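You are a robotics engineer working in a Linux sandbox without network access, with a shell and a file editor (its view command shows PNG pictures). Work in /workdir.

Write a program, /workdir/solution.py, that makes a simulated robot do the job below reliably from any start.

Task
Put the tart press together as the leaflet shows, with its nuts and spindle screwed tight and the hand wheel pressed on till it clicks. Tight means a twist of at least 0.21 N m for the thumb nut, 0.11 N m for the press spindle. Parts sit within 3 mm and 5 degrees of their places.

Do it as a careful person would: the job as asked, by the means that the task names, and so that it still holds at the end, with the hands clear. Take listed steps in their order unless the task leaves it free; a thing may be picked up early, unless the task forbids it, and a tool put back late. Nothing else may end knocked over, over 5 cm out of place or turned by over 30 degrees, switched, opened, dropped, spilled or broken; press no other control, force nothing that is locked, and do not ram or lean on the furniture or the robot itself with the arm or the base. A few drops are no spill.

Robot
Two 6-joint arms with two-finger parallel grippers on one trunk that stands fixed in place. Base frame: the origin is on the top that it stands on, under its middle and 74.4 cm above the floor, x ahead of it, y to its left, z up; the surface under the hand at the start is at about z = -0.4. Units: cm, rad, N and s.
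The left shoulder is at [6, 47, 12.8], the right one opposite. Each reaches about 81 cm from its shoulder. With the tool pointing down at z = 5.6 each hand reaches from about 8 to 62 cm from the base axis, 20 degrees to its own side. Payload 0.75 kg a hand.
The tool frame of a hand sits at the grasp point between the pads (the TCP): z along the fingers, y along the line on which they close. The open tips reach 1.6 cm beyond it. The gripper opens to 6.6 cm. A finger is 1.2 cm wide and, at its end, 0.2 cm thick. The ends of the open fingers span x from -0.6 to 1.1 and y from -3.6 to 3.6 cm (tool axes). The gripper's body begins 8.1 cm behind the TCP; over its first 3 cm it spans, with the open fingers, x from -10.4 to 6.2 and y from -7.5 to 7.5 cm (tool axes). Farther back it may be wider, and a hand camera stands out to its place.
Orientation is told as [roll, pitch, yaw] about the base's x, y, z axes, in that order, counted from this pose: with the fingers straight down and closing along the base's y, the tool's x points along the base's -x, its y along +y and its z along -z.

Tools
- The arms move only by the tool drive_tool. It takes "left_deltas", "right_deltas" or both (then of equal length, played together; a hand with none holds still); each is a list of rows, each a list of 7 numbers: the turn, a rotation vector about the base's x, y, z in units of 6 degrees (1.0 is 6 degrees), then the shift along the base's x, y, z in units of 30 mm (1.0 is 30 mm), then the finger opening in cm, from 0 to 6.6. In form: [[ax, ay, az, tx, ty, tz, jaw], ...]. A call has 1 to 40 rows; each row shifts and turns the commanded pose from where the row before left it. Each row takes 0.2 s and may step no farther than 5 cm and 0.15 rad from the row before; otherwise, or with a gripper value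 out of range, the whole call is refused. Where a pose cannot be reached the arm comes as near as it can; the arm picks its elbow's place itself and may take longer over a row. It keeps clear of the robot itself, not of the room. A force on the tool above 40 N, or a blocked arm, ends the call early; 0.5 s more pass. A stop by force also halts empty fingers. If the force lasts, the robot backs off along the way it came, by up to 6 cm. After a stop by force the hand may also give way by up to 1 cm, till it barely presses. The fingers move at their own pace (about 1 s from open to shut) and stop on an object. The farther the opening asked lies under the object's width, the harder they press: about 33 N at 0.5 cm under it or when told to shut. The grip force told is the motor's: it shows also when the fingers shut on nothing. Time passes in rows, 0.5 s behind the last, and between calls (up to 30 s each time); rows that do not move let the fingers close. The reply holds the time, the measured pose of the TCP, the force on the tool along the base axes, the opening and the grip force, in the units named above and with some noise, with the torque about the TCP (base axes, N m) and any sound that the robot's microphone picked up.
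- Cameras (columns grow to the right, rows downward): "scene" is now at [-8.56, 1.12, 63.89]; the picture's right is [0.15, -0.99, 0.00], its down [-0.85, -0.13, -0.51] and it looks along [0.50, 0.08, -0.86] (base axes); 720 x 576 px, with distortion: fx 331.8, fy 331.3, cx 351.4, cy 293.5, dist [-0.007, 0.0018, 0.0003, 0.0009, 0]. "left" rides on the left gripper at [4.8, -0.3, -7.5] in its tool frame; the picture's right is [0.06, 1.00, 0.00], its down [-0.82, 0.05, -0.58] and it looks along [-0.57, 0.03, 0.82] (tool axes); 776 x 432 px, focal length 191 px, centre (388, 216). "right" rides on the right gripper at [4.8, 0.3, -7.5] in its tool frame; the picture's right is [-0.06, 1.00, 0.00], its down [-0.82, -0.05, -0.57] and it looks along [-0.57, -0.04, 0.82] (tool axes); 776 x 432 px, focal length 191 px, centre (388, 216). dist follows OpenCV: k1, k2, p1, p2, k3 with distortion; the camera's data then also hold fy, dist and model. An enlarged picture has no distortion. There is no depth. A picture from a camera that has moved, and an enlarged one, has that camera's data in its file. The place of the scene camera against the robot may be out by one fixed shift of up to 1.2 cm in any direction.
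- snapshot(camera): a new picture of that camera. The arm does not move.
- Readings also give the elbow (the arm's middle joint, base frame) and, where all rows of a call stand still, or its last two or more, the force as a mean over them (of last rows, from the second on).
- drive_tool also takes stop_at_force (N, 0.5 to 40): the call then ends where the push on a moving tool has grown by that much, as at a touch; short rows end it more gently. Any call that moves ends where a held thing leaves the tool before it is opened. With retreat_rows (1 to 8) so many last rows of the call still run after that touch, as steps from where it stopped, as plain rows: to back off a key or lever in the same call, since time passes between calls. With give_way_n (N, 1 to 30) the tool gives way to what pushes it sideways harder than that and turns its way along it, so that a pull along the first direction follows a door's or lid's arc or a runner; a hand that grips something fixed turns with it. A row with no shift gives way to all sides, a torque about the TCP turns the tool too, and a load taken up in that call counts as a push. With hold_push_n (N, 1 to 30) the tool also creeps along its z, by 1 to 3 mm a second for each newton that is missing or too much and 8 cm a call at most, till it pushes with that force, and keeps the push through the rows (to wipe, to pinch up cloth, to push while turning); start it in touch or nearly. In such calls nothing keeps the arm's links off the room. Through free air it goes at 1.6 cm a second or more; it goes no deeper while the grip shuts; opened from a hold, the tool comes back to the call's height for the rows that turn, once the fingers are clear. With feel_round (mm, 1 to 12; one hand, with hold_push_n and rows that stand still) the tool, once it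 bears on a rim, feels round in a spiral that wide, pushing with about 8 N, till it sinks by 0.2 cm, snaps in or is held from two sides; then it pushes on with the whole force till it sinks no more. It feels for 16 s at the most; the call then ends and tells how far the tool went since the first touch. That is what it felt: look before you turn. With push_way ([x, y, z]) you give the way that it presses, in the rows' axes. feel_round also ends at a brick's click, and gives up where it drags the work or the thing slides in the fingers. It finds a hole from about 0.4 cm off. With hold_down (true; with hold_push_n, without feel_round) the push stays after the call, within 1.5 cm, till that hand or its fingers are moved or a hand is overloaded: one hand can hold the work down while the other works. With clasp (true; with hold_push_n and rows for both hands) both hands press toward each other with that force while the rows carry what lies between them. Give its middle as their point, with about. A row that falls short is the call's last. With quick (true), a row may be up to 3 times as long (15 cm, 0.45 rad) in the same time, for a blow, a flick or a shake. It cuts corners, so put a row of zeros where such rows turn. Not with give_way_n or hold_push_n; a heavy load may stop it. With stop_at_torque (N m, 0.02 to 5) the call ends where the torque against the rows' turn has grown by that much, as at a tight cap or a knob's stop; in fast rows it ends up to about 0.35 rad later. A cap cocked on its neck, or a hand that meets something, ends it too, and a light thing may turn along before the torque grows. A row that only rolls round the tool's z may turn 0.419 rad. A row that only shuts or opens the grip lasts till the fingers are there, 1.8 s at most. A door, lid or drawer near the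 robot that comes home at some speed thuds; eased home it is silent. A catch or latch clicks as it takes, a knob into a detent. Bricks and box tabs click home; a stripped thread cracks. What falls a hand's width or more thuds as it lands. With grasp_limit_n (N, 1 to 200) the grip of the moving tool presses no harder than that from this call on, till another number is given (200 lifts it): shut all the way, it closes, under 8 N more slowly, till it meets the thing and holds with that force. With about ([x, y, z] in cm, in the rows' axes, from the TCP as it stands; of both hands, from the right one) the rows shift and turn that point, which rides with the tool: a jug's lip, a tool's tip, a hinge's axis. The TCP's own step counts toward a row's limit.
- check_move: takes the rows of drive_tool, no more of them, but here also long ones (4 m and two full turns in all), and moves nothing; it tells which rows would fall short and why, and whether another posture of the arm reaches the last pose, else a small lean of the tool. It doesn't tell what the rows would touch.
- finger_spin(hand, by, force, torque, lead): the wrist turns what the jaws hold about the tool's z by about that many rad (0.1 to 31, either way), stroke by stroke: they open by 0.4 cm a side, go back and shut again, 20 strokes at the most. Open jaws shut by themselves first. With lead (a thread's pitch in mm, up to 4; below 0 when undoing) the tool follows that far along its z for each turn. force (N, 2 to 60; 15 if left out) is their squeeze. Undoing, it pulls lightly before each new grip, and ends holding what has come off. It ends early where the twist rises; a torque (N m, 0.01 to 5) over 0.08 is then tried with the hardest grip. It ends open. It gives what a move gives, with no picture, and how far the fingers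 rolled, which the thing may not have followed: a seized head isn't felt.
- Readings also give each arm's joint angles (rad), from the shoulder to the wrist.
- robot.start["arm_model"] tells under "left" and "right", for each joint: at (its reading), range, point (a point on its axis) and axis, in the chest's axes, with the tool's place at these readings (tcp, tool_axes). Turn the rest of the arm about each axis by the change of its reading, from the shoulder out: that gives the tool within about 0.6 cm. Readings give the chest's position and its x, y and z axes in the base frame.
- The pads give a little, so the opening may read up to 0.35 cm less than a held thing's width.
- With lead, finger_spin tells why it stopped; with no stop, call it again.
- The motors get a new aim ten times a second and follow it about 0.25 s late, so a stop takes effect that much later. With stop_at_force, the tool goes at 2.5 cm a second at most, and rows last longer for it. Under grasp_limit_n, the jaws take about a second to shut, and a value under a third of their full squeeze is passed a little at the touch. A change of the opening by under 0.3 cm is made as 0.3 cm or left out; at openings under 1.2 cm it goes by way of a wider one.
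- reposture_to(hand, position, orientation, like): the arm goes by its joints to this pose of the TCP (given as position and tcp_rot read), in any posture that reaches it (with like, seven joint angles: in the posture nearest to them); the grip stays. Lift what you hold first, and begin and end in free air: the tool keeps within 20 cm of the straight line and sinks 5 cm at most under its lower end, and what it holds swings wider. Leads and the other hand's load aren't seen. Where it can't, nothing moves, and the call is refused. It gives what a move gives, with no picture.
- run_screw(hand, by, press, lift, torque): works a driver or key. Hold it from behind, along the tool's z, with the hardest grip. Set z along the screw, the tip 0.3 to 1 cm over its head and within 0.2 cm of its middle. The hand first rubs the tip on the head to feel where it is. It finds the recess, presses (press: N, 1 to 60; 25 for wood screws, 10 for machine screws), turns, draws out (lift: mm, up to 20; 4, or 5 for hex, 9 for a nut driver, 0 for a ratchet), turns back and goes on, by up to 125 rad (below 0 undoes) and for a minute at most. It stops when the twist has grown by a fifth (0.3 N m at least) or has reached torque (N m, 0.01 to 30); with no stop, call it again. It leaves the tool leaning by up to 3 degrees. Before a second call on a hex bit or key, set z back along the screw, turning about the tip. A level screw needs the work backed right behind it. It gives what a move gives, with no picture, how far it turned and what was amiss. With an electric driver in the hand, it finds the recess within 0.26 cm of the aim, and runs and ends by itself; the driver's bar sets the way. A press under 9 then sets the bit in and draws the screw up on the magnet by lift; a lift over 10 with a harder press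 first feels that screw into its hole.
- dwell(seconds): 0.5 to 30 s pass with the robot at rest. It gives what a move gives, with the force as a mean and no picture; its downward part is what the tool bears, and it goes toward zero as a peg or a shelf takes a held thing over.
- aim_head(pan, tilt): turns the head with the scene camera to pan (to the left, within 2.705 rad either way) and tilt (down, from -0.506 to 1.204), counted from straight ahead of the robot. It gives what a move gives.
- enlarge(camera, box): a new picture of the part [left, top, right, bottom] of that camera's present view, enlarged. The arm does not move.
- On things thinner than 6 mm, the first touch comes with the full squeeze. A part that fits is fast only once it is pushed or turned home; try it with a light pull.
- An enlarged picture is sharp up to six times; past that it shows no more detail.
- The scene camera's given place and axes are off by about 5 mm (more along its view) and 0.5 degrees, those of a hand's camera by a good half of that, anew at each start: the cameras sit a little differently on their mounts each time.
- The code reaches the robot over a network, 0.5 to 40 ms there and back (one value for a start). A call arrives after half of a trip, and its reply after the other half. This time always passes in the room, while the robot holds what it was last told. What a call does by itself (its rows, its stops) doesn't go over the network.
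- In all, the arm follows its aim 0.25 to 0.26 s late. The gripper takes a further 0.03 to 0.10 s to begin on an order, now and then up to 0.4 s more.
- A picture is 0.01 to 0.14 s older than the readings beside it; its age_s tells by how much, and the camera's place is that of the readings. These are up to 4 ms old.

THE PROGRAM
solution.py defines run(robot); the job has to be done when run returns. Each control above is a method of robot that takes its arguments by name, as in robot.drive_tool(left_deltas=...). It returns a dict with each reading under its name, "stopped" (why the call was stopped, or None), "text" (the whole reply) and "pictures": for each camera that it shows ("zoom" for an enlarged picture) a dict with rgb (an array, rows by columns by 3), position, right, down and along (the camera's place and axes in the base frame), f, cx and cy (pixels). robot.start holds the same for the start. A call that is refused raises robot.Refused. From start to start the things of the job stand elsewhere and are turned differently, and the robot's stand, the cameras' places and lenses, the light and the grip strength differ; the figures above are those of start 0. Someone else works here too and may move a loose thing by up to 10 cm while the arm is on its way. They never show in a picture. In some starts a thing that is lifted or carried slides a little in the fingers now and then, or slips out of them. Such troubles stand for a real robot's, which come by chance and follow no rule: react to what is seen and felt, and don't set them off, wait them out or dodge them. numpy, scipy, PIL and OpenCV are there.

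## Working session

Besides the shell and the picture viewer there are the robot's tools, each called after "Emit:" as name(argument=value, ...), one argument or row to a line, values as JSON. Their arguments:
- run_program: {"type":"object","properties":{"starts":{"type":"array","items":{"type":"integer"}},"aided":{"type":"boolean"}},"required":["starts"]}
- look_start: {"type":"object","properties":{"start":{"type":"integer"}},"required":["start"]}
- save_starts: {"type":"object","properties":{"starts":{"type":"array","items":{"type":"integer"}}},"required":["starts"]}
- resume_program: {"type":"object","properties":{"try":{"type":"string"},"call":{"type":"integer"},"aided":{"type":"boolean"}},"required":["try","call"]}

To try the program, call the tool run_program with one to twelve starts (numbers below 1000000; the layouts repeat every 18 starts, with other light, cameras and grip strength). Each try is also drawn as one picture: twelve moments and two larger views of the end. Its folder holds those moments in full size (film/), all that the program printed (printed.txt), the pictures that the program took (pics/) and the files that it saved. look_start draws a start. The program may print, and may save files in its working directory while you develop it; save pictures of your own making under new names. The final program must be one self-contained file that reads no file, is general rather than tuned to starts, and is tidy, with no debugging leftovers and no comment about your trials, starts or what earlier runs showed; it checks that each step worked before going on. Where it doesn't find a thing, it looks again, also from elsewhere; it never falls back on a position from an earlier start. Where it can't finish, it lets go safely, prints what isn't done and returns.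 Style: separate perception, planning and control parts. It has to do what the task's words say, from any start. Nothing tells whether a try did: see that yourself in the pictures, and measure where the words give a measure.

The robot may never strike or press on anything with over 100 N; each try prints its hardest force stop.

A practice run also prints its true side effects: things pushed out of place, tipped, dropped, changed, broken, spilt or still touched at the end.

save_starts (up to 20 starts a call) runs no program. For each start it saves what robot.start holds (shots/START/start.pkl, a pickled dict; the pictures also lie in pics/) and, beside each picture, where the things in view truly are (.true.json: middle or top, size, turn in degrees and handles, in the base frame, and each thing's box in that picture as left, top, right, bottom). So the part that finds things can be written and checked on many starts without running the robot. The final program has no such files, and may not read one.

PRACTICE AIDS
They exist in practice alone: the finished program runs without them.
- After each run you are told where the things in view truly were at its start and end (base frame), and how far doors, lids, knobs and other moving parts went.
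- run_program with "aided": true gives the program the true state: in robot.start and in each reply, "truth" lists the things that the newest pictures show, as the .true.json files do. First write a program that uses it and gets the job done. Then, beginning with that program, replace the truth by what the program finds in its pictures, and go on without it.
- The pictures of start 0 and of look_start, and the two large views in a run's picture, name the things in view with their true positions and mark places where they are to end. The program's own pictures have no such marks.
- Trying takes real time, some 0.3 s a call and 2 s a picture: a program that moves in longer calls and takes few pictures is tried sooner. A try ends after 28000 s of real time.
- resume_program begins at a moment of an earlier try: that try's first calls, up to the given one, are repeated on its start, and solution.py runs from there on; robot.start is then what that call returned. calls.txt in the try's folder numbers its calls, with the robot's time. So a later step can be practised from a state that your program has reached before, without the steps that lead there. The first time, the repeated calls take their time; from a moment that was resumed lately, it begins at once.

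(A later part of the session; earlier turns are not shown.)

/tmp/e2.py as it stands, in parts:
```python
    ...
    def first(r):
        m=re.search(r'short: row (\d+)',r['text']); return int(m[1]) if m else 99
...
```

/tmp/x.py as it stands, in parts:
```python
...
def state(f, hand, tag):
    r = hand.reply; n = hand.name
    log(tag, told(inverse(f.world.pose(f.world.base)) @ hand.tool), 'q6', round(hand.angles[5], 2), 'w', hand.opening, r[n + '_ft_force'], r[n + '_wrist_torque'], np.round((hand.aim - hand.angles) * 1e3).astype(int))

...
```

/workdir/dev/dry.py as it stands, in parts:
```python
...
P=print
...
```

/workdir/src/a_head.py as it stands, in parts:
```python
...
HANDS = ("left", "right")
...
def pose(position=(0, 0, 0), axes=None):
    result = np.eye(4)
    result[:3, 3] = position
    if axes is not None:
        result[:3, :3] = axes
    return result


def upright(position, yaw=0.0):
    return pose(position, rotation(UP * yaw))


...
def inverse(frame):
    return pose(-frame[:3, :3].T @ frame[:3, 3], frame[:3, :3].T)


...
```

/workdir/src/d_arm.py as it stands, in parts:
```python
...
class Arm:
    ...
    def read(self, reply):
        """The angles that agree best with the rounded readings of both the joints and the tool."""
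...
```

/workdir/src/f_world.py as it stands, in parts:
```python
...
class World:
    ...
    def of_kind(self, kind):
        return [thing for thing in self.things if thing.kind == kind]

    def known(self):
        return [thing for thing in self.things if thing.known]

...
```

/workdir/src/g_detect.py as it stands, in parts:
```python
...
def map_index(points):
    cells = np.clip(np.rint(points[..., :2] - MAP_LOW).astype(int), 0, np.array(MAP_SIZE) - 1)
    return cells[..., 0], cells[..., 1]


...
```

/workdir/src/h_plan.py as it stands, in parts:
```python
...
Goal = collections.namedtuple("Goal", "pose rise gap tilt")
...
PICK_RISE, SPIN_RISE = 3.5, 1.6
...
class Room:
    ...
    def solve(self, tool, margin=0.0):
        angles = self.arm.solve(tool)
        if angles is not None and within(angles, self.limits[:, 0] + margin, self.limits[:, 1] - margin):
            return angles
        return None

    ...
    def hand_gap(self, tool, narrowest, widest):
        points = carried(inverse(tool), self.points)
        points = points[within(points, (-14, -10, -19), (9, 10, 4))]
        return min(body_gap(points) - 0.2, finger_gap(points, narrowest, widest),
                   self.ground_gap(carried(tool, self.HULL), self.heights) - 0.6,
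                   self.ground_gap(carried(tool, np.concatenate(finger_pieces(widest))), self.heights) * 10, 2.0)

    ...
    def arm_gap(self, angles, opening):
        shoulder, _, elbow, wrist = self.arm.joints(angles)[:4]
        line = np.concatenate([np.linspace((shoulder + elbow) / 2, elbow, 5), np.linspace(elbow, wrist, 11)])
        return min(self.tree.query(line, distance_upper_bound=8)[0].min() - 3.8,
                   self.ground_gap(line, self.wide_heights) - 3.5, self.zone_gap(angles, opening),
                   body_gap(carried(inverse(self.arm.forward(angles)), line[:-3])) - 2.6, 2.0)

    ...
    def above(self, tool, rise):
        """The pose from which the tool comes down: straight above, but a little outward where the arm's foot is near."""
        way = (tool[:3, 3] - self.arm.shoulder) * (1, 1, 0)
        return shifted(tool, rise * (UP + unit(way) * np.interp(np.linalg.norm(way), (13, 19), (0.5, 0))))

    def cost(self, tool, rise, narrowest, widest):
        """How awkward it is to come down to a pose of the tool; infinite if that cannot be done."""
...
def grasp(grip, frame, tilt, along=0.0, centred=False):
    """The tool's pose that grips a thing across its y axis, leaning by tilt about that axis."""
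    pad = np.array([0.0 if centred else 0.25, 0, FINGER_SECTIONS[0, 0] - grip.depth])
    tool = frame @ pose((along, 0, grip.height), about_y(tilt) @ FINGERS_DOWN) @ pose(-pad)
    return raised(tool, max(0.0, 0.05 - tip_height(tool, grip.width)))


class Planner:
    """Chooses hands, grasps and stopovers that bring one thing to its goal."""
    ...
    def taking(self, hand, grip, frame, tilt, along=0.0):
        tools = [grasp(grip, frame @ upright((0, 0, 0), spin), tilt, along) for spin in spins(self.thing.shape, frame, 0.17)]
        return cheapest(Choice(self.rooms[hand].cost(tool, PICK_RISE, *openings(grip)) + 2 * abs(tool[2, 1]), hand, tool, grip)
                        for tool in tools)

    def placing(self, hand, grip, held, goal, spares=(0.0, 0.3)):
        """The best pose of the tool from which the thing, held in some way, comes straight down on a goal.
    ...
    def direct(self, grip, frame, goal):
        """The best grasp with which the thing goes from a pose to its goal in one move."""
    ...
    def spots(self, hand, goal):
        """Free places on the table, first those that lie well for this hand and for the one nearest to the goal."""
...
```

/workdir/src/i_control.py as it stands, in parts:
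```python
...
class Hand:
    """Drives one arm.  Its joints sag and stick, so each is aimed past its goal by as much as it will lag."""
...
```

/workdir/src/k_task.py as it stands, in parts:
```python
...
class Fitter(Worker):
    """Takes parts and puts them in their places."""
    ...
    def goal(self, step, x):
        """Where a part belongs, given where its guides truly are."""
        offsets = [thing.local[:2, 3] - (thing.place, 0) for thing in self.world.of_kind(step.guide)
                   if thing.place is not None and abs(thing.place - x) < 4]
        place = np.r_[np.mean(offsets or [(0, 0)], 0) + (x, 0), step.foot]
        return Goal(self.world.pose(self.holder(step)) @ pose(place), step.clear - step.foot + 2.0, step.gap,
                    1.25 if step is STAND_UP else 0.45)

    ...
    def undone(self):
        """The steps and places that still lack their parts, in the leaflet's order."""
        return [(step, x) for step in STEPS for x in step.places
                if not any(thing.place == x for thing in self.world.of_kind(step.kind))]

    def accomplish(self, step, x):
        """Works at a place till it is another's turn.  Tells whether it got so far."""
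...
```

```bash
cd /workdir && cat src/g_detect.py
```

```text
# ======================================================================
# Perception: finding things and free room on the table
# ======================================================================

FINE_SHIFTS = np.mgrid[-4:5, -4:5, :1].reshape(3, -1).T * 0.17


def map_index(points):
    cells = np.clip(np.rint(points[..., :2] - MAP_LOW).astype(int), 0, np.array(MAP_SIZE) - 1)
    return cells[..., 0], cells[..., 1]


def morphed(mask, operation, radius):
    return cv2.morphologyEx(mask.astype(np.uint8), operation, disc(radius)) > 0


def within(points, low, high):
    return ((points[..., :len(low)] >= low) & (points[..., :len(low)] <= high)).all(-1)


@functools.lru_cache(maxsize=None)
def sketch(shape, direction):
    """A few of the edges that a shape shows from afar."""
    eye = 50 * unit(np.array(direction) + 0.01)
    edges = shape.edges(eye, 0.35 + 0.08 * shape.bound)
    return edges[~shape.hides(edges[:, :3] + 0.05 * edges[:, 6:9], eye)]


class Find:
    def __init__(self, kind, frame, score):
        self.kind, self.pose, self.score = kind, frame, score
        self.skin = carried(frame, SHAPES[kind].skin)

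    def overlaps(self, skin):
        near = cKDTree(skin).query(self.skin, distance_upper_bound=0.6)[0] < 0.6
        return near.sum() > 0.25 * min(len(skin), len(self.skin))

    def is_pierced(self, skin):
        shape = SHAPES[self.kind]
        core = 0.55 * np.abs(shape.skin - shape.middle).max(0)
        return within(carried(inverse(self.pose), skin) - shape.middle, -core, core).any()


class View:
    """A picture in which things are looked for on the table: first by colour, then by their edges."""

    GOOD_SCORE = 0.6

    def __init__(self, world, picture):
        self.world, self.picture = world, picture
        self.layers = functools.lru_cache(picture.edge_layers)
        self._refresh(world.known())
        logs = np.log(cv2.GaussianBlur(picture.rgb, (0, 0), 1.2).astype(np.float32) + 10)
        red, green, blue = cv2.split(logs - self._table_tone(logs))
        light, warm, tint = (red + green + blue) / 3, red - blue, np.abs(red + blue - 2 * green)
        shade = np.clip(-light, 0, 1)
        contrast = cv2.morphologyEx(light, cv2.MORPH_GRADIENT, disc(3))
        plain = (warm > -1.1) & (tint < 0.45) & (light > -1.3)
        pale = plain & ((warm < -0.07) | (light > 0.15))
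        self.masks = {
            "green": (red - green < -0.3) & (green - blue > -0.45) & (green > -1.3),
            "blue": (green - blue < -0.35) & (warm < -0.75) & (blue > -0.6),
            "yellow": (green - blue > 0.4) & (red - green < 0.7) & (red > -1.2),
            "red": red - green > 0.55,
            "dark": np.maximum(red, green) < -0.5,
            "brown": (warm > -0.1) & (light < -0.15) | (warm > 0.12),
            "pale": pale,
            "metal": pale | plain & (contrast > 0.2) & (warm < 0.25),
            "printed": morphed(contrast > 0.3, cv2.MORPH_DILATE, 8),
            "table": (light > -0.75) & (light < 0.25) & (warm > -0.15) & (warm < 0.13 + 1.1 * shade)
            & (tint < 0.09 + 0.3 * shade) & (contrast < 0.25),
            "foreign": (contrast > 0.3) | (tint > 0.4) | (light < -0.9)}

    def _refresh(self, known):
        """Takes up what the world has learnt about the camera, and which things are not to be looked among."""
        self.back = inverse(self.world.camera(self.picture))
        self.projection = np.r_[np.c_[self.picture.focal * np.eye(2), self.picture.centre], [UP]] @ self.back[:3]
        self.free = np.pad((~self.taken(known, 0.3) & (self.picture.covered == 0))[2:-2, 2:-2], 2)

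    def _flat_cells(self, points):
        if not points.size:
            return np.zeros(points.shape[:-1], int)
        pixels = cv2.perspectiveTransform(points.reshape(-1, 1, 3).astype(np.float32), self.projection)
        column, row = (np.clip(pixels[..., i] + 0.5, 0, self.picture.size[i] - 1).astype(np.int32) for i in (0, 1))
        return (row * int(self.picture.size[0]) + column).reshape(points.shape[:-1])

    def cells(self, points):
        seen = carried(self.back, points)
        row, column, shown = self.picture.cells(self.picture.pixels(seen))
        return row, column, shown & (seen[..., 2] > 2.5)

    def _table_tone(self, logs):
        """The colour of the bare table at each pixel, followed outward from the middle of the work place."""
        row, column, shown = self.cells(MAP_CELLS)
        colours = cv2.blur(logs, (5, 5))[row, column]
        inner = shown & within(MAP_CELLS, (0, -30), (50, 55))
        if inner.sum() < 50:
            return np.median(logs, (0, 1))
        tone = np.broadcast_to(np.median(colours[inner], 0), colours.shape)
        for _ in range(12):
            off = colours - tone
            light = off.mean(2, keepdims=True)
            weights = inner * np.exp(-(light[..., 0] / 0.25) ** 2 - (((off - light) / 0.06) ** 2).sum(2))
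            sums = cv2.GaussianBlur(np.dstack([colours * weights[..., None], weights]), (0, 0), 4)
            tone = (sums[..., :3] + 1e-4 * tone) / (sums[..., 3:] + 1e-4)
            inner = shown & morphed(morphed(weights > 0.3, cv2.MORPH_OPEN, 1), cv2.MORPH_DILATE, 6)
        ground = np.array([[0, 1, MAP_LOW[0]], [1, 0, MAP_LOW[1]], [0, 0, 0], [0, 0, 1]])
        return cv2.warpPerspective(tone.astype(np.float32), self.projection @ ground,
                                   tuple(map(int, self.picture.size)), borderMode=cv2.BORDER_REPLICATE)

    def taken(self, things, margin):
        """The pixels that show some things."""
        mask = np.zeros(self.picture.rgb.shape[:2], np.uint8)
        for thing in things:
            frame = self.back @ self.world.pose(thing)
            for solid in thing.shape.solids:
                points = carried(frame, solid.skin(2.0))
                points = points[points[:, 2] > 2.5]
                if len(points):
                    hull = cv2.convexHull(self.picture.pixels(points).astype(np.int32))
                    cv2.fillConvexPoly(mask, hull, 1)
                    cv2.polylines(mask, [hull], True, 1, 1 + int(2 * margin * self.picture.focal / points[:, 2].mean()))
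        return mask > 0

    def find(self, things, rests_of, low=(-12, -60), high=(80, 95), among=(), allows=bool):
        """The poses of as many of the things as are found between two corners, in the rests that rests_of gives.
        They may lie among some of the known things where a test allows it, but clear of the others."""
        known = [thing for thing in self.world.known() if thing not in among]
        self._refresh(known)
        finds = [find for kind in dict.fromkeys(thing.kind for thing in things) for rest in rests_of(kind)
                 for find in self._candidates(kind, rest, low, high)
                 if find.score > self.GOOD_SCORE - 0.05 * (kind == "spindle") and self._is_credible(find) and allows(find)]
        skins, found = [carried(self.world.pose(thing), thing.shape.skin) for thing in known], {}
        for find in sorted(finds, key=lambda find: -find.score - 0.03 * (find.pose[2, 2] > 0.99)):
            waiting = [thing for thing in things if thing.kind == find.kind and thing not in found]
            if waiting and not any(find.overlaps(skin) for skin in skins):
                found[waiting[0]] = find
                skins.append(find.skin)
        return found

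    def belies(self, thing):
        """Whether a thing's place is in plain view, but doesn't show its colour."""
        frame = self.world.pose(thing)
        edges, share = self.world.shown_edges(self.picture, thing.shape, frame, thing)
        inside = carried(frame, edges[:, :3] - 0.4 * unit(edges[:, :3] - thing.shape.middle))
        return share > 0.7 and self.masks[COLOURS[thing.kind]].take(self._flat_cells(inside)).mean() < 0.4

    def _is_credible(self, find):
        """Whether a find is on the table, clear of its clutter, and has not been looked at twice in vain."""
        world, place = self.world, find.pose[:3, 3]
        return (sum(kind == find.kind and flat_distance(place, other) < 1.5 for kind, other in world.refuted) < 2
                and (not world.bare.any() or morphed(world.bare, cv2.MORPH_DILATE, 12)[map_index(place)])
                and not world.clutter[map_index(place)])

    def _share(self, points, mask):
        cells = self._flat_cells(points)
        shown = self.free.take(cells)
        return (mask.take(cells) & shown).sum(-1) / np.maximum(shown.sum(-1), 0.3 * points.shape[-2])

    def _candidates(self, kind, rest, low, high):
        shape, mask = SHAPES[kind], self.masks[COLOURS[kind]]
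        step, yaws, tipped = 0.5 + 0.01 * shape.bound, np.zeros(1), abs(rest[2, 2]) < 0.99
        if kind == "leaflet":
            yaws, low, high = np.arange(-0.3, 0.31, 0.03), (35, -20), (75, 60)
        elif tipped or not shape.round:
            yaws = np.arange(0, np.pi * (1 + tipped), 0.7 / shape.bound)
        probes = carried(rest, shape.skin[np.random.default_rng(0).permutation(len(shape.skin))[:24]])
        middle, on_table = carried(rest, shape.middle), carried(rest, shape.skin)[:, 2].min() < 0.2
        inside, outside = probes - 0.25 * unit(probes - middle), probes + 3.5 * unit((probes - middle) * (1, 3, 0))
        row, column, shown = self.cells(MAP_CELLS + middle)
        coloured = morphed(mask & self.free, cv2.MORPH_OPEN, 3)[row, column] & shown
        places = np.mgrid[low[0]:high[0]:step, low[1]:high[1]:step, :1].reshape(3, -1).T
        places = places[morphed(coloured, cv2.MORPH_DILATE, 1 + int(shape.bound / 2))[map_index(places)]]
        tries = []
        for yaw in yaws:
            turn = about_z(yaw).T
            kept = places[self._share(places[:, None] + inside[:6] @ turn, mask) > 0.3]
            shares = (self._share(kept[:, None] + inside @ turn, mask)
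                      - 0.6 * self._share(kept[:, None] + outside @ turn, mask) * (kind != "leaflet"))
            kept, shares = kept[shares > 0.33], shares[shares > 0.33]
            patches = np.floor(kept[:, :2] / 30) @ (1, 100)
            for patch in np.unique(patches):
                chosen = np.flatnonzero(patches == patch)
                chosen = chosen[np.argsort(-shares[chosen])[:800]]
                group, centre = kept[chosen], kept[chosen].mean(0)
                scores = (self._edge_scores(shape, upright(centre, yaw) @ rest, group - centre, [0], 5)[0]
                          + 0.4 * shares[chosen])
                for _ in range(4):
                    best = np.argmax(scores)
                    tries.append((scores[best], upright(group[best], yaw) @ rest))
                    scores = scores - 9 * (np.linalg.norm(group - group[best], axis=1) < 2)
        turns, finer = np.array([0, -0.25, 0.25, -0.5, 0.5])[:1 + 4 * (len(yaws) > 1)] / shape.bound, []
        for _, frame in sorted(tries, key=lambda entry: -entry[0])[:10 + len(yaws)]:
            scores = self._edge_scores(shape, frame, FINE_SHIFTS, turns, 2)
            turn, shift = np.unravel_index(np.argmax(scores), scores.shape)
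            finer.append((scores.max(), pose(frame[:3, 3] + FINE_SHIFTS[shift], about_z(turns[turn]) @ frame[:3, :3])))
        for _, frame in sorted(finer, key=lambda entry: -entry[0])[:7]:
            frame, score = self._settle(shape, frame)
            colour, table = (self._share(carried(frame @ inverse(rest), points), self.masks[name])
                             for points, name in ((inside, COLOURS[kind]), (outside, "table")))
            yield Find(kind, frame, score - 0.6 * max(0.65 - colour, 0) - 0.2 * max(0.5 - table, 0) * on_table)

    def _edge_scores(self, shape, frame, shifts, turns, slack):
        """For each turn and shift of a pose: how many of the shape's edges have their like nearby."""
        edges = sketch(shape, tuple(np.rint(4 * unit(inverse(self.back @ frame)[:3, 3]))))
        layer = layer_of(Outline(self.picture, self.back @ frame, edges).normals)
        points = np.array([edges[:, :3] @ (about_z(turn) @ frame[:3, :3]).T for turn in turns]) + frame[:3, 3]
        cells = self._flat_cells(points.astype(np.float32)[:, None] + shifts.astype(np.float32)[:, None])
        values = np.where(self.free.take(cells), self.layers(slack).take(cells + layer * self.free.size), 90)
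        return values @ edges[:, 9] / edges[:, 9].sum() / 255

    def _settle(self, shape, frame):
        """Slides a shape on the table till its edges fit.  Gives its pose and how well they do."""
        height, score = frame[2, 3], 0.0
        for doubts in ((2.0, 1.6, 1.2), (0.9, 0.6, 0.4, 0.2)):
            edges, share = self.world.shown_edges(self.picture, shape, frame, most=200)
            if edges[:, 9].sum() < 8:
                return frame, 0.0
            outline = Outline(self.picture, self.back @ frame, edges)
            outline.probe(self.picture, 2 * doubts[0] + 2)
            ways = np.diag([0, 0, 0, 0, 0, 0, 0.6])
            ways[:6, :6] = np.kron(np.eye(2), frame[:3, :3].T) * (1, 1, 0.04 * shape.bound, 0.01, 0.01, 0.2)
            change = np.zeros(7)
            for doubt in doubts:
                stiffness, force, _ = outline.pull(ways @ change, doubt)
                change += np.linalg.solve(ways.T @ stiffness @ ways + np.eye(7), ways.T @ force - change)
            change = ways @ change
            frame = nudged(frame, change[:6])
            row, column, _ = self.picture.cells(outline.pixels + outline.flow @ change[:6])
            aligned = np.average(self.layers(1)[layer_of(outline.normals), row, column], weights=outline.weights) / 255
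            score = (outline.clearness(change) + aligned) / 2 - 0.4 * max(0.6 - share, 0)
        ray = frame[:3, 3] - inverse(self.back)[:3, 3]
        return shifted(frame, ray * (height - frame[2, 3]) / ray[2]), score + 0.008 * min(shape.bound, 15)

    def _heights(self, cells, plain):
        """How high things may stand on some cells of the map before they would hide pixels of plain table."""
        heights = np.zeros(MAP_SIZE)
        row, column, shown = self.cells(MAP_CELLS[cells][:, None] + np.outer(np.arange(1, 27, 0.25), UP))
        heights[cells] = 1 + 0.25 * np.cumprod(~(plain[row, column] & shown), 1).sum(1)
        return cv2.dilate(heights, disc(2)) * cells

    def terrain(self):
        """For each cell of the map: how high anything foreign may stand there, and whether it is bare table."""
        self._refresh(self.world.known())
        row, column, shown = self.cells(MAP_CELLS)
        taken = self.taken(self.world.known(), 1.0)[row, column]
        plain = morphed(self.masks["table"], cv2.MORPH_ERODE, 2)
        bare = plain[row, column] & shown & ~taken
        labels = cv2.connectedComponents(morphed(bare, cv2.MORPH_OPEN, 1).astype(np.uint8), connectivity=4)[1]
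        table = (labels > 0) & np.isin(labels, labels[within(MAP_CELLS, (5, -30), (45, 55))])
        places = np.concatenate([MAP_CELLS[table]] + [carried(self.world.pose(thing), thing.shape.skin) + 4
                                                     for thing in self.world.known()])
        axes = self.world.pose(self.world.of_kind("leaflet")[0])[:3, :2]
        outside = (MAP_CELLS @ axes - (places @ axes).max(0)).max(2)
        own = np.any([within(MAP_CELLS, arm.shoulder[:2] - 14, arm.shoulder[:2] + 14)
                      for arm in self.world.arms.values()], 0)
        open_ground = shown & ~taken & ~own & (MAP_CELLS[..., 0] > 8) & (outside < -5)
        foreign = morphed(self.masks["foreign"], cv2.MORPH_DILATE, 4)[row, column] & open_ground
        rising = morphed(morphed(foreign, cv2.MORPH_CLOSE, 3) & open_ground & ~table, cv2.MORPH_OPEN, 1)
        heights = np.maximum(self._heights(rising, plain), WALL * (outside > 1))
        inside = cv2.fillConvexPoly(np.zeros(MAP_SIZE, np.uint8), cv2.convexHull(np.argwhere(table)[:, ::-1].copy()), 1)
        return heights, (inside > 0) & (heights == 0) & (table | taken)
```

```bash
cd /workdir && cat dev/p2.py && ls dev && ls runs | tail -40
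```

```text
exec(open('/workdir/dev/lib.py').read())
def state(path):
    d=pickle.load(open(path,'rb')); w=World(pickle.load(open(os.path.dirname(path)+'/first.pkl','rb'))['start'])
    w.mean,w.covariance,w.angles,w.openings=d['mean'],d['cov'],d['angles'],d['openings']
    for t,(h,t.local,t.known,t.place) in zip(w.things,d['things']): t.holder=w.things[h] if isinstance(h,int) else h
    w.heights,w.bare=d['terrain']; return w,d['terrain']
def layout(s):
    fs=sorted(f for f in glob.glob('/workdir/runs/*/st/first.pkl') if int(f.split('start')[1].split('/')[0])%18==s and f.split('/')[-3]>'017' and '022_' not in f)
    for f in fs[::-1]:
        if pickle.load(open(f,'rb'))['n']<80: return state(f)
    f=f'/tmp/sv{s}.pkl'
    if not os.path.exists(f): return None,None
    w=World(start(s)); w.mean,w.covariance,w.angles,ts,ter=pickle.load(open(f,'rb'))
    for t,(t.local,t.known) in zip(w.things,ts):
        if t.local[2,2]>.9: t.local=upright(t.local[:3,3],yaw_of(t.local))
    w.heights,w.bare=ter; return w,ter
def recs(d):
    out=[]
    with open(d+'/rec.pkl','rb') as f:
        while True:
            try: out.append(pickle.load(f))
            except EOFError: return out
base0.py
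cal0.py
cal1.py
cal2.py
cal3.py
cal4.py
carve.py
col.py
debug.py
dry.py
dry2.py
e1.py
e2.py
e3.py
e4.py
e5.py
e6.py
ed.py
fing.pkl
fing.py
fing2.py
fr.py
fr2.py
fr3.py
geo.py
hand0.pkl
hand1.pkl
hand2.pkl
ih.py
jd.py
kin1.py
kin2.py
lib.py
ls.py
ng.py
p1.py
p2.py
pf.py
plot.py
pp.py
pr.py
pr2.py
r1.py
r2.py
r3.py
r4.py
r5.py
ra.py
rl.py
rr.py
sa.py
sa2.py
sa3.py
sa4.py
sa5.py
sa6.py
sa7.py
sc.py
scene0.pkl
scene1.pkl
scene2.pkl
sl.py
sp.py
stock.py
t1.py
t2.py
t3.py
t4.py
t5.py
t6.py
t7.py
t8.py
t9.py
tm.py
tm2.py
tw.py
x1.py
x1a.py
x2.py
x3.py
x4.py
x5.py
x_drop.py
x_drop2.py
x_nut.py
x_only.py
x_plate.py
x_rep.py
x_strip.py
x_top.py
x_undo.py
x_upto.py
xh.py
043_start83
043_start84
043_start85
043_start86
043_start88
044_start75
044_start86
045_start72
045_start73
045_start75
045_start77
045_start80
045_start83
045_start84
045_start85
045_start86
045_start88
046_start69
047_start72
047_start73
047_start75
047_start77
047_start80
047_start83
047_start84
047_start85
047_start86
047_start88
048_start86
049_start86
050_start100
050_start104
050_start105
050_start107
050_start122
050_start123
050_start94
050_start96
050_start97
050_start99
```

```bash
cd /workdir && cat > /tmp/d14.py <<'E'
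import sys
sys.argv=['x']
exec(open('/workdir/dev/dry.py').read())
for run in ('050_start122','050_start104'):
    w,_=state(f'/workdir/runs/{run}/st/first.pkl')
    P(run,[(t.kind,w.pose(t)[:3,3].round(1)) for t in w.known() if t.kind in('tin','base','die','plate')], [t.kind for t in w.things if not t.known])
    f=Fitter.__new__(Fitter); f.robot=R; f.world=w; f.hands={n:Hand(R,w,n) for n in HANDS}; f.in_doubt=False; f.last_goal=np.zeros(6); out=['']
    for i in range(6):
        ok=f.accomplish(*f.undone()[0])
        if not ok: break
    P(*out)
    for t in w.of_kind('tin'):
        p=w.pose(t)[:3,3]; i,j=map_index(p); P(t.known,t.holder,p); P(w.heights[i-9:i+10,j-9:j+10].astype(int))
E
python /tmp/d14.py; grep -i -n "tin" runs/050_start122/log.txt | head -40
```

```text
050_start122 [('base', array([32.8, 13. ,  0. ])), ('die', array([ 23.5, -13.8,   0. ])), ('die', array([ 22.6, -30.6,   0. ])), ('tin', array([40. , -7.7,  0. ])), ('tin', array([ 59.9, -17.1,   0. ])), ('plate', array([21. , 51.4,  0. ]))] []
 pegL0 pegL0 dieL24 dieR0 dieL0 tinL24 Setback: the tin offers no grasp. Setback: no tin is to be seen.
True <__main__.Thing object at 0x7f8b7d56e850> [32.63  9.27  4.02]
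[[0 0 0 0 0 0 0 0 0 0 0 0 0 0 0 0 0 0 0]
 [0 0 0 0 0 0 0 0 0 0 0 0 0 0 0 0 0 0 0]
 [0 0 0 0 0 0 0 0 0 0 0 0 0 0 0 0 0 0 0]
 [0 0 0 0 0 0 0 0 0 0 0 0 0 0 0 0 0 0 0]
 [0 0 0 0 0 0 0 0 0 0 0 0 0 0 0 0 0 0 0]
 [0 0 0 0 0 0 0 0 0 0 0 0 0 0 0 0 0 0 0]
 [0 0 0 0 0 0 0 0 0 0 0 0 0 0 0 0 0 0 0]
 [0 0 0 0 0 0 0 0 0 0 0 0 0 0 0 0 0 0 0]
 [0 0 0 0 0 0 0 0 0 0 0 0 0 0 0 0 0 0 0]
 [0 0 0 0 0 0 0 0 0 0 0 0 0 0 0 0 0 0 0]
 [0 0 0 0 0 0 0 0 0 0 0 0 0 0 0 0 0 0 0]
 [0 0 0 0 0 0 0 0 0 0 0 0 0 0 0 0 0 0 0]
 [0 0 0 0 0 0 0 0 0 0 0 0 0 0 0 0 0 0 0]
 [0 0 0 0 0 0 0 0 0 0 0 0 0 0 0 0 0 0 0]
 [0 0 0 0 0 0 0 0 0 0 0 0 0 0 0 0 0 0 0]
 [0 0 0 0 0 0 0 0 0 0 0 0 0 0 0 0 0 0 0]
 [0 0 0 0 0 0 0 0 0 0 0 0 0 0 0 0 0 0 0]
 [0 0 0 0 0 0 0 0 0 0 0 0 0 0 0 0 0 0 0]
 [0 0 0 0 0 0 0 0 0 0 0 0 0 0 0 0 0 0 0]]
False None [ 59.87 -17.12   0.  ]
[[0 0 0 0 0 0 0 0 0 0 0 0 0 0 0 0 0 0 0]
 [0 0 0 0 0 0 0 0 0 0 0 0 0 0 0 0 0 0 0]
 [0 0 0 0 0 0 0 0 0 0 0 0 0 0 0 0 0 0 0]
 [0 0 0 0 0 0 0 0 0 0 0 0 0 0 0 0 0 0 0]
 [0 0 0 0 0 0 0 0 0 0 0 0 0 0 0 0 0 0 0]
 [0 0 0 0 0 0 0 0 0 0 0 0 0 0 0 0 0 0 0]
 [0 0 0 0 0 0 0 0 0 0 0 0 0 0 0 0 0 0 0]
 [0 0 0 0 0 0 0 0 0 0 0 0 0 0 0 0 0 0 0]
 [0 0 0 0 0 0 0 0 0 0 0 0 0 0 0 0 0 0 0]
 [0 0 0 0 0 0 0 0 0 0 0 0 0 0 0 0 0 0 0]
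 [0 0 0 0 0 0 0 0 0 0 0 0 0 0 0 0 0 0 0]
 [0 0 0 0 0 0 0 0 0 0 0 0 0 0 0 0 0 0 0]
 [0 0 0 0 0 0 0 0 0 0 0 0 0 0 0 0 0 0 0]
 [0 0 0 0 0 0 0 0 0 0 0 0 0 0 0 0 0 0 0]
 [0 0 0 0 0 0 0 0 0 0 0 0 0 0 0 0 0 0 0]
 [0 0 0 0 0 0 0 0 0 0 0 0 0 0 0 0 0 0 0]
 [0 0 0 0 0 0 0 0 0 0 0 0 0 0 0 0 0 0 0]
 [0 0 0 0 0 0 0 0 0 0 0 0 0 0 0 0 0 0 0]
 [0 0 0 0 0 0 0 0 0 0 0 0 0 0 0 0 0 0 0]]
050_start104 [('base', array([32.8, 13.4,  0. ])), ('die', array([ 23. , -30.3,   0. ])), ('die', array([ 23.8, -13.5,   0. ])), ('tin', array([ 60.2, -16.5,   0. ])), ('tin', array([40.2, -7.2,  0. ])), ('plate', array([20.6, 51.7,  0. ]))] []
 pegL0 pegL0 dieL24 dieR0 dieL0 tinL24 tinR45 tinL0
True <__main__.Thing object at 0x7f8b7d52d860> [32.9  17.09  4.02]
[[0 0 0 0 0 0 0 0 0 0 0 0 0 0 0 0 0 0 0]
 [0 0 0 0 0 0 0 0 0 0 0 0 0 0 0 0 0 0 0]
 [0 0 0 0 0 0 0 0 0 0 0 0 0 0 0 0 0 0 0]
 [0 0 0 0 0 0 0 0 0 0 0 0 0 0 0 0 0 0 0]
 [0 0 0 0 0 0 0 0 0 0 0 0 0 0 0 0 0 0 0]
 [0 0 0 0 0 0 0 0 0 0 0 0 0 0 0 0 0 0 0]
 [0 0 0 0 0 0 0 0 0 0 0 0 0 0 0 0 0 0 0]
 [0 0 0 0 0 0 0 0 0 0 0 0 0 0 0 0 0 0 0]
 [0 0 0 0 0 0 0 0 0 0 0 0 0 0 0 0 0 0 0]
 [0 0 0 0 0 0 0 0 0 0 0 0 0 0 0 0 0 0 0]
 [0 0 0 0 0 0 0 0 0 0 0 0 0 0 0 0 0 0 0]
 [0 0 0 0 0 0 0 0 0 0 0 0 0 0 0 0 0 0 0]
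 [0 0 0 0 0 0 0 0 0 0 0 0 0 0 0 0 0 0 0]
 [0 0 0 0 0 0 0 0 0 0 0 0 0 0 0 0 0 0 0]
 [0 0 0 0 0 0 0 0 0 0 0 0 0 0 0 0 0 0 0]
 [0 0 0 0 0 0 0 0 0 0 0 0 0 0 0 0 0 0 0]
 [0 0 0 0 0 0 0 0 0 0 0 0 0 0 0 0 0 0 0]
 [0 0 0 0 0 0 0 0 0 0 0 0 0 0 0 0 0 0 0]
 [0 0 0 0 0 0 0 0 0 0 0 0 0 0 0 0 0 0 0]]
True <__main__.Thing object at 0x7f8b7d52d860> [32.66  9.69  4.02]
[[0 0 0 0 0 0 0 0 0 0 0 0 0 0 0 0 0 0 0]
 [0 0 0 0 0 0 0 0 0 0 0 0 0 0 0 0 0 0 0]
 [0 0 0 0 0 0 0 0 0 0 0 0 0 0 0 0 0 0 0]
 [0 0 0 0 0 0 0 0 0 0 0 0 0 0 0 0 0 0 0]
 [0 0 0 0 0 0 0 0 0 0 0 0 0 0 0 0 0 0 0]
 [0 0 0 0 0 0 0 0 0 0 0 0 0 0 0 0 0 0 0]
 [0 0 0 0 0 0 0 0 0 0 0 0 0 0 0 0 0 0 0]
 [0 0 0 0 0 0 0 0 0 0 0 0 0 0 0 0 0 0 0]
 [0 0 0 0 0 0 0 0 0 0 0 0 0 0 0 0 0 0 0]
 [0 0 0 0 0 0 0 0 0 0 0 0 0 0 0 0 0 0 0]
 [0 0 0 0 0 0 0 0 0 0 0 0 0 0 0 0 0 0 0]
 [0 0 0 0 0 0 0 0 0 0 0 0 0 0 0 0 0 0 0]
 [0 0 0 0 0 0 0 0 0 0 0 0 0 0 0 0 0 0 0]
 [0 0 0 0 0 0 0 0 0 0 0 0 0 0 0 0 0 0 0]
 [0 0 0 0 0 0 0 0 0 0 0 0 0 0 0 0 0 0 0]
 [0 0 0 0 0 0 0 0 0 0 0 0 0 0 0 0 0 0 0]
 [0 0 0 0 0 0 0 0 0 0 0 0 0 0 0 0 0 0 0]
 [0 0 0 0 0 0 0 0 0 0 0 0 0 0 0 0 0 0 0]
 [0 0 0 0 0 0 0 0 0 0 0 0 0 0 0 0 0 0 0]]
1:9|10 detect scene missing [] new leaflet[53.7 12.5]0.67 base[32.3 12.7]0.83 peg[15.8 27.9]0.89 peg[22.4 17.6]0.89 die[22.8 -13.9]0.83 die[21.7 -30.5]0.80 tin[39.3 -8.0]0.86 tin[59.0 -17.7]0.81 spring[25.1 -6.2]0.91 spring[16.8 -3.9]0.90 plate[21.1 51.2]0.85 bush[18.7 13.2]0.78 bush[30.6 -14.8]0.77 punch[10.3 -2.0]0.78 punch[44.0 3.1]0.74 bar[38.5 32.9]0.93 bridge[31.5 43.4]0.99 nut[46.3 36.9]0.90 nut[60.3 40.7]0.88 spindle[59.0 54.7]0.74 wheel[46.4 -17.6]0.79 block[43.8 48.5]0.95
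81:232|298 STEP tin -3.7
82:232|298 take tin left cost 2.6 [399.7 -77.2 29.9 12.4 -20.2 121.9] [-1.0 0.9 0.9 -0.0 0.9 -0.0]
83:234|305   look tool [0.0 0.4 0.1 -0.1 0.1 0.0] base 0.00 [0.0 -0.0 -0.0] tin 0.95 [0.3 -0.2 0.0 0.0 0.0 0.0]
86:244|316   look tool [0.2 -0.2 0.3 -0.0 0.0 0.0] base 0.00 [0.0 0.0 0.0] tin 0.95 [0.1 -0.1 0.2 0.3 -0.3 0.0]
87:246|322   look tool [0.2 -0.4 -0.5 -0.0 -0.1 0.1] base 0.83 [0.1 0.1 -0.0] tin 0.95 [0.0 -0.1 0.1 -0.3 0.1 -0.0]
89:252|327   look tool [-0.0 0.2 0.3 0.0 -0.0 0.0] base 0.84 [-0.1 -0.0 0.0] tin 0.95 [-0.0 0.0 0.0 -0.1 0.2 -0.0]
92:258|332   look tool [-0.0 -0.2 0.1 -0.0 0.0 -0.0] base 0.88 [-0.2 -0.1 0.0] tin 0.96 [0.1 0.0 0.2 -0.3 -0.1 0.0]
93:258|332 put tin on base [-37.9 -0.5 40.4 0.2 0.1 -82.8]
94:258|332 STEP tin 3.7
95:258|332 FORGET tin [598.8 -173.3 0.0 0.0 0.0 0.2]
96:258|332 SETBACK the tin offers no grasp
99:266|340 detect scene missing ['spring'] new tin[59.9 -17.3]0.82
109:275|356 take tin right cost 2.5 [594.5 -171.8 28.6 42.0 -13.3 161.0] [0.7 0.8 1.2 -0.9 0.9 1.5]
110:278|370   look tool [2.5 -0.2 0.4 -0.1 0.5 -0.5] base 0.00 [-0.1 0.0 0.0] tin 0.95 [-2.7 2.3 0.0 0.0 0.0 0.0]
113:287|380   look tool [0.6 0.0 0.1 -0.0 0.1 -0.1] base 0.00 [-0.0 0.0 -0.0] tin 0.94 [-0.4 0.0 -0.2 0.3 1.3 0.0]
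114:289|390   look tool [0.5 -0.2 -0.2 0.5 0.1 -0.5] base 0.00 [0.4 -0.1 0.0] tin 0.94 [0.1 -0.2 -0.1 -0.4 0.3 -0.0]
117:302|402   look tool [1.2 0.6 -0.6 0.2 -0.0 -0.1] base 0.00 [-1.1 -1.1 -0.0] tin 0.94 [2.3 -2.0 0.0 0.0 0.0 0.0]
118:302|402 put tin None [168.1 52.3 0.0 -0.0 0.0 170.4]
119:302|402 take tin left cost 1.0 [166.1 50.7 29.7 0.0 -0.0 39.1] [-1.3 0.4 1.7 -0.0 1.0 1.1]
120:305|414   look tool [0.3 0.2 0.3 0.0 0.1 0.1] base 0.91 [-0.2 -0.1 -0.0] tin 0.95 [-0.7 -0.7 -0.0 -0.0 -0.0 -0.0]
123:314|424   look tool [-0.0 0.2 0.2 0.0 0.1 0.1] base 0.90 [-0.1 -0.0 -0.0] tin 0.95 [0.1 0.1 0.1 -0.2 0.1 -0.0]
124:316|427   look tool [0.6 0.4 -0.2 0.0 0.0 -0.0] base 0.85 [0.1 0.0 0.0] tin 0.95 [-0.9 0.4 -0.4 1.5 1.5 0.0]
126:324|434   look tool [-0.1 0.1 0.0 -0.0 0.0 0.1] base 0.85 [0.0 0.0 0.0] tin 0.96 [-0.2 0.3 -0.1 0.5 0.8 -0.0]
129:331|441   look tool [0.1 0.0 -0.1 -0.0 0.1 -0.0] base 0.85 [0.0 0.1 -0.0] tin 0.96 [0.6 -0.2 0.2 0.4 -1.3 -0.0]
130:331|441 put tin on base [37.0 -0.4 40.4 0.4 -1.3 92.4]
```

```bash
cd /workdir && cat > /tmp/d14.py <<'E'
import sys
sys.argv=['x']
exec(open('/workdir/dev/dry.py').read())
run='050_start122'
w,_=state(f'/workdir/runs/{run}/st/first.pkl')
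f=Fitter.__new__(Fitter); f.robot=R; f.world=w; f.hands={n:Hand(R,w,n) for n in HANDS}; f.in_doubt=False; f.last_goal=np.zeros(6); out=['']
for i in range(5): f.accomplish(*f.undone()[0])
t=[t for t in w.of_kind('tin') if t.place is None][0]
pl=Planner(w,t); fr=w.pose(t); goal=f.goal(*f.undone()[0])
P(w.arms['right'].shoulder,w.arms['left'].shoulder)
for tilt in range(-63,64,9):
    c=pl.taking('right',pl.usual,fr,np.radians(tilt))
    s=None
    if c.cost<np.inf:
        held=inverse(c.tool)@fr
        s=[(sp[:2],round(pl.placing('right',pl.usual,held,Goal(upright(sp),PICK_RISE,0,np.pi),[0.2]).cost,1),round(pl.direct(pl.usual,upright(sp),goal).cost,1)) for sp in pl.spots('right',goal)]
    P(tilt,c.cost,s)
room=pl.rooms['right']
for tilt in (18,27,36,45):
  for spin in np.arange(0,6.28,.34):
    tool=grasp(pl.usual,fr@upright((0,0,0),spin),np.radians(tilt))
    a=room.solve(tool,.04); b=room.solve(room.above(tool,3.5),.02)
    if a is not None: P(tilt,round(spin,2),a.round(2),b is not None,round(room.hand_gap(tool,5.3,6.6),2),round(room.arm_gap(a,6.6),2), room.cost(tool,3.5,5.3,6.6))
E
python /tmp/d14.py | cut -c1-420
```

```text
[  5.99 -47.01  12.8 ] [ 5.99 46.99 12.8 ]
-63 inf None
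-54 inf None
-45 inf None
-36 inf None
-27 inf None
-18 inf None
-9 inf None
0 inf None
9 inf None
18 inf None
27 inf None
36 inf None
45 inf None
54 inf None
63 inf None
18 2.72 [ 0.6   0.98  0.7  -0.29  1.3  -2.12] True 0.05 -9.72 inf
18 3.06 [ 0.57  0.89  0.89 -0.22  1.13 -2.47] True 1.2 -8.1 inf
18 3.4 [ 0.54  0.84  0.98 -0.11  1.03 -2.88] True 2.0 -7.31 inf
18 4.08 [0.46 0.86 0.93 0.15 1.07 2.55] True 2.0 -9.59 inf
18 4.42 [0.42 0.93 0.8  0.24 1.22 2.17] True 2.0 -10.57 inf
27 2.72 [ 0.64  0.91  0.89 -0.46  1.14 -1.98] True -0.08 -8.45 inf
27 3.06 [ 0.61  0.8   1.1  -0.39  0.9  -2.32] True 1.27 -6.65 inf
27 3.4 [ 0.55  0.74  1.21 -0.2   0.75 -2.79] True 2.0 -5.76 inf
27 3.74 [0.49 0.73 1.23 0.07 0.72 2.94] True 2.0 -5.61 inf
27 4.08 [0.43 0.77 1.16 0.3  0.83 2.42] True 2.0 -6.18 inf
27 4.42 [0.38 0.85 0.99 0.42 1.03 2.02] True 2.0 -7.55 inf
27 4.76 [0.36 1.01 0.7  0.45 1.32 1.74] True 2.0 -11.58 inf
36 2.38 [ 0.71  1.1   0.58 -0.65  1.42 -1.64] False -1.05 -11.78 inf
36 2.72 [ 0.69  0.87  1.02 -0.67  1.04 -1.8 ] True -0.12 -7.83 inf
36 3.06 [ 0.64  0.75  1.26 -0.63  0.73 -2.09] True 0.67 -5.84 inf
36 3.4 [ 0.57  0.68  1.39 -0.39  0.5  -2.6 ] True 0.99 -4.85 inf
36 3.74 [0.48 0.67 1.41 0.15 0.45 2.85] True 2.0 -4.68 inf
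36 4.08 [0.4  0.71 1.33 0.54 0.62 2.18] True 2.0 -5.31 inf
36 4.42 [0.34 0.81 1.14 0.64 0.9  1.82] True 2.0 -6.84 inf
36 4.76 [0.31 0.98 0.81 0.63 1.25 1.6 ] True 2.0 -11.2 inf
45 2.38 [ 0.75  1.1   0.64 -0.81  1.41 -1.54] True -1.39 2.0 inf
45 2.72 [ 0.73  0.86  1.12 -0.89  0.99 -1.6 ] True -0.14 -2.76 inf
45 3.06 [ 0.67  0.72  1.39 -0.97  0.63 -1.75] True -1.06 -5.5 inf
45 4.08 [0.38 0.69 1.46 0.94 0.49 1.78] True 0.42 -4.93 inf
45 4.42 [0.3  0.8  1.25 0.9  0.84 1.57] True 0.42 -6.6 inf
45 4.76 [0.27 0.98 0.89 0.82 1.22 1.46] True 0.42 -11.19 inf
```

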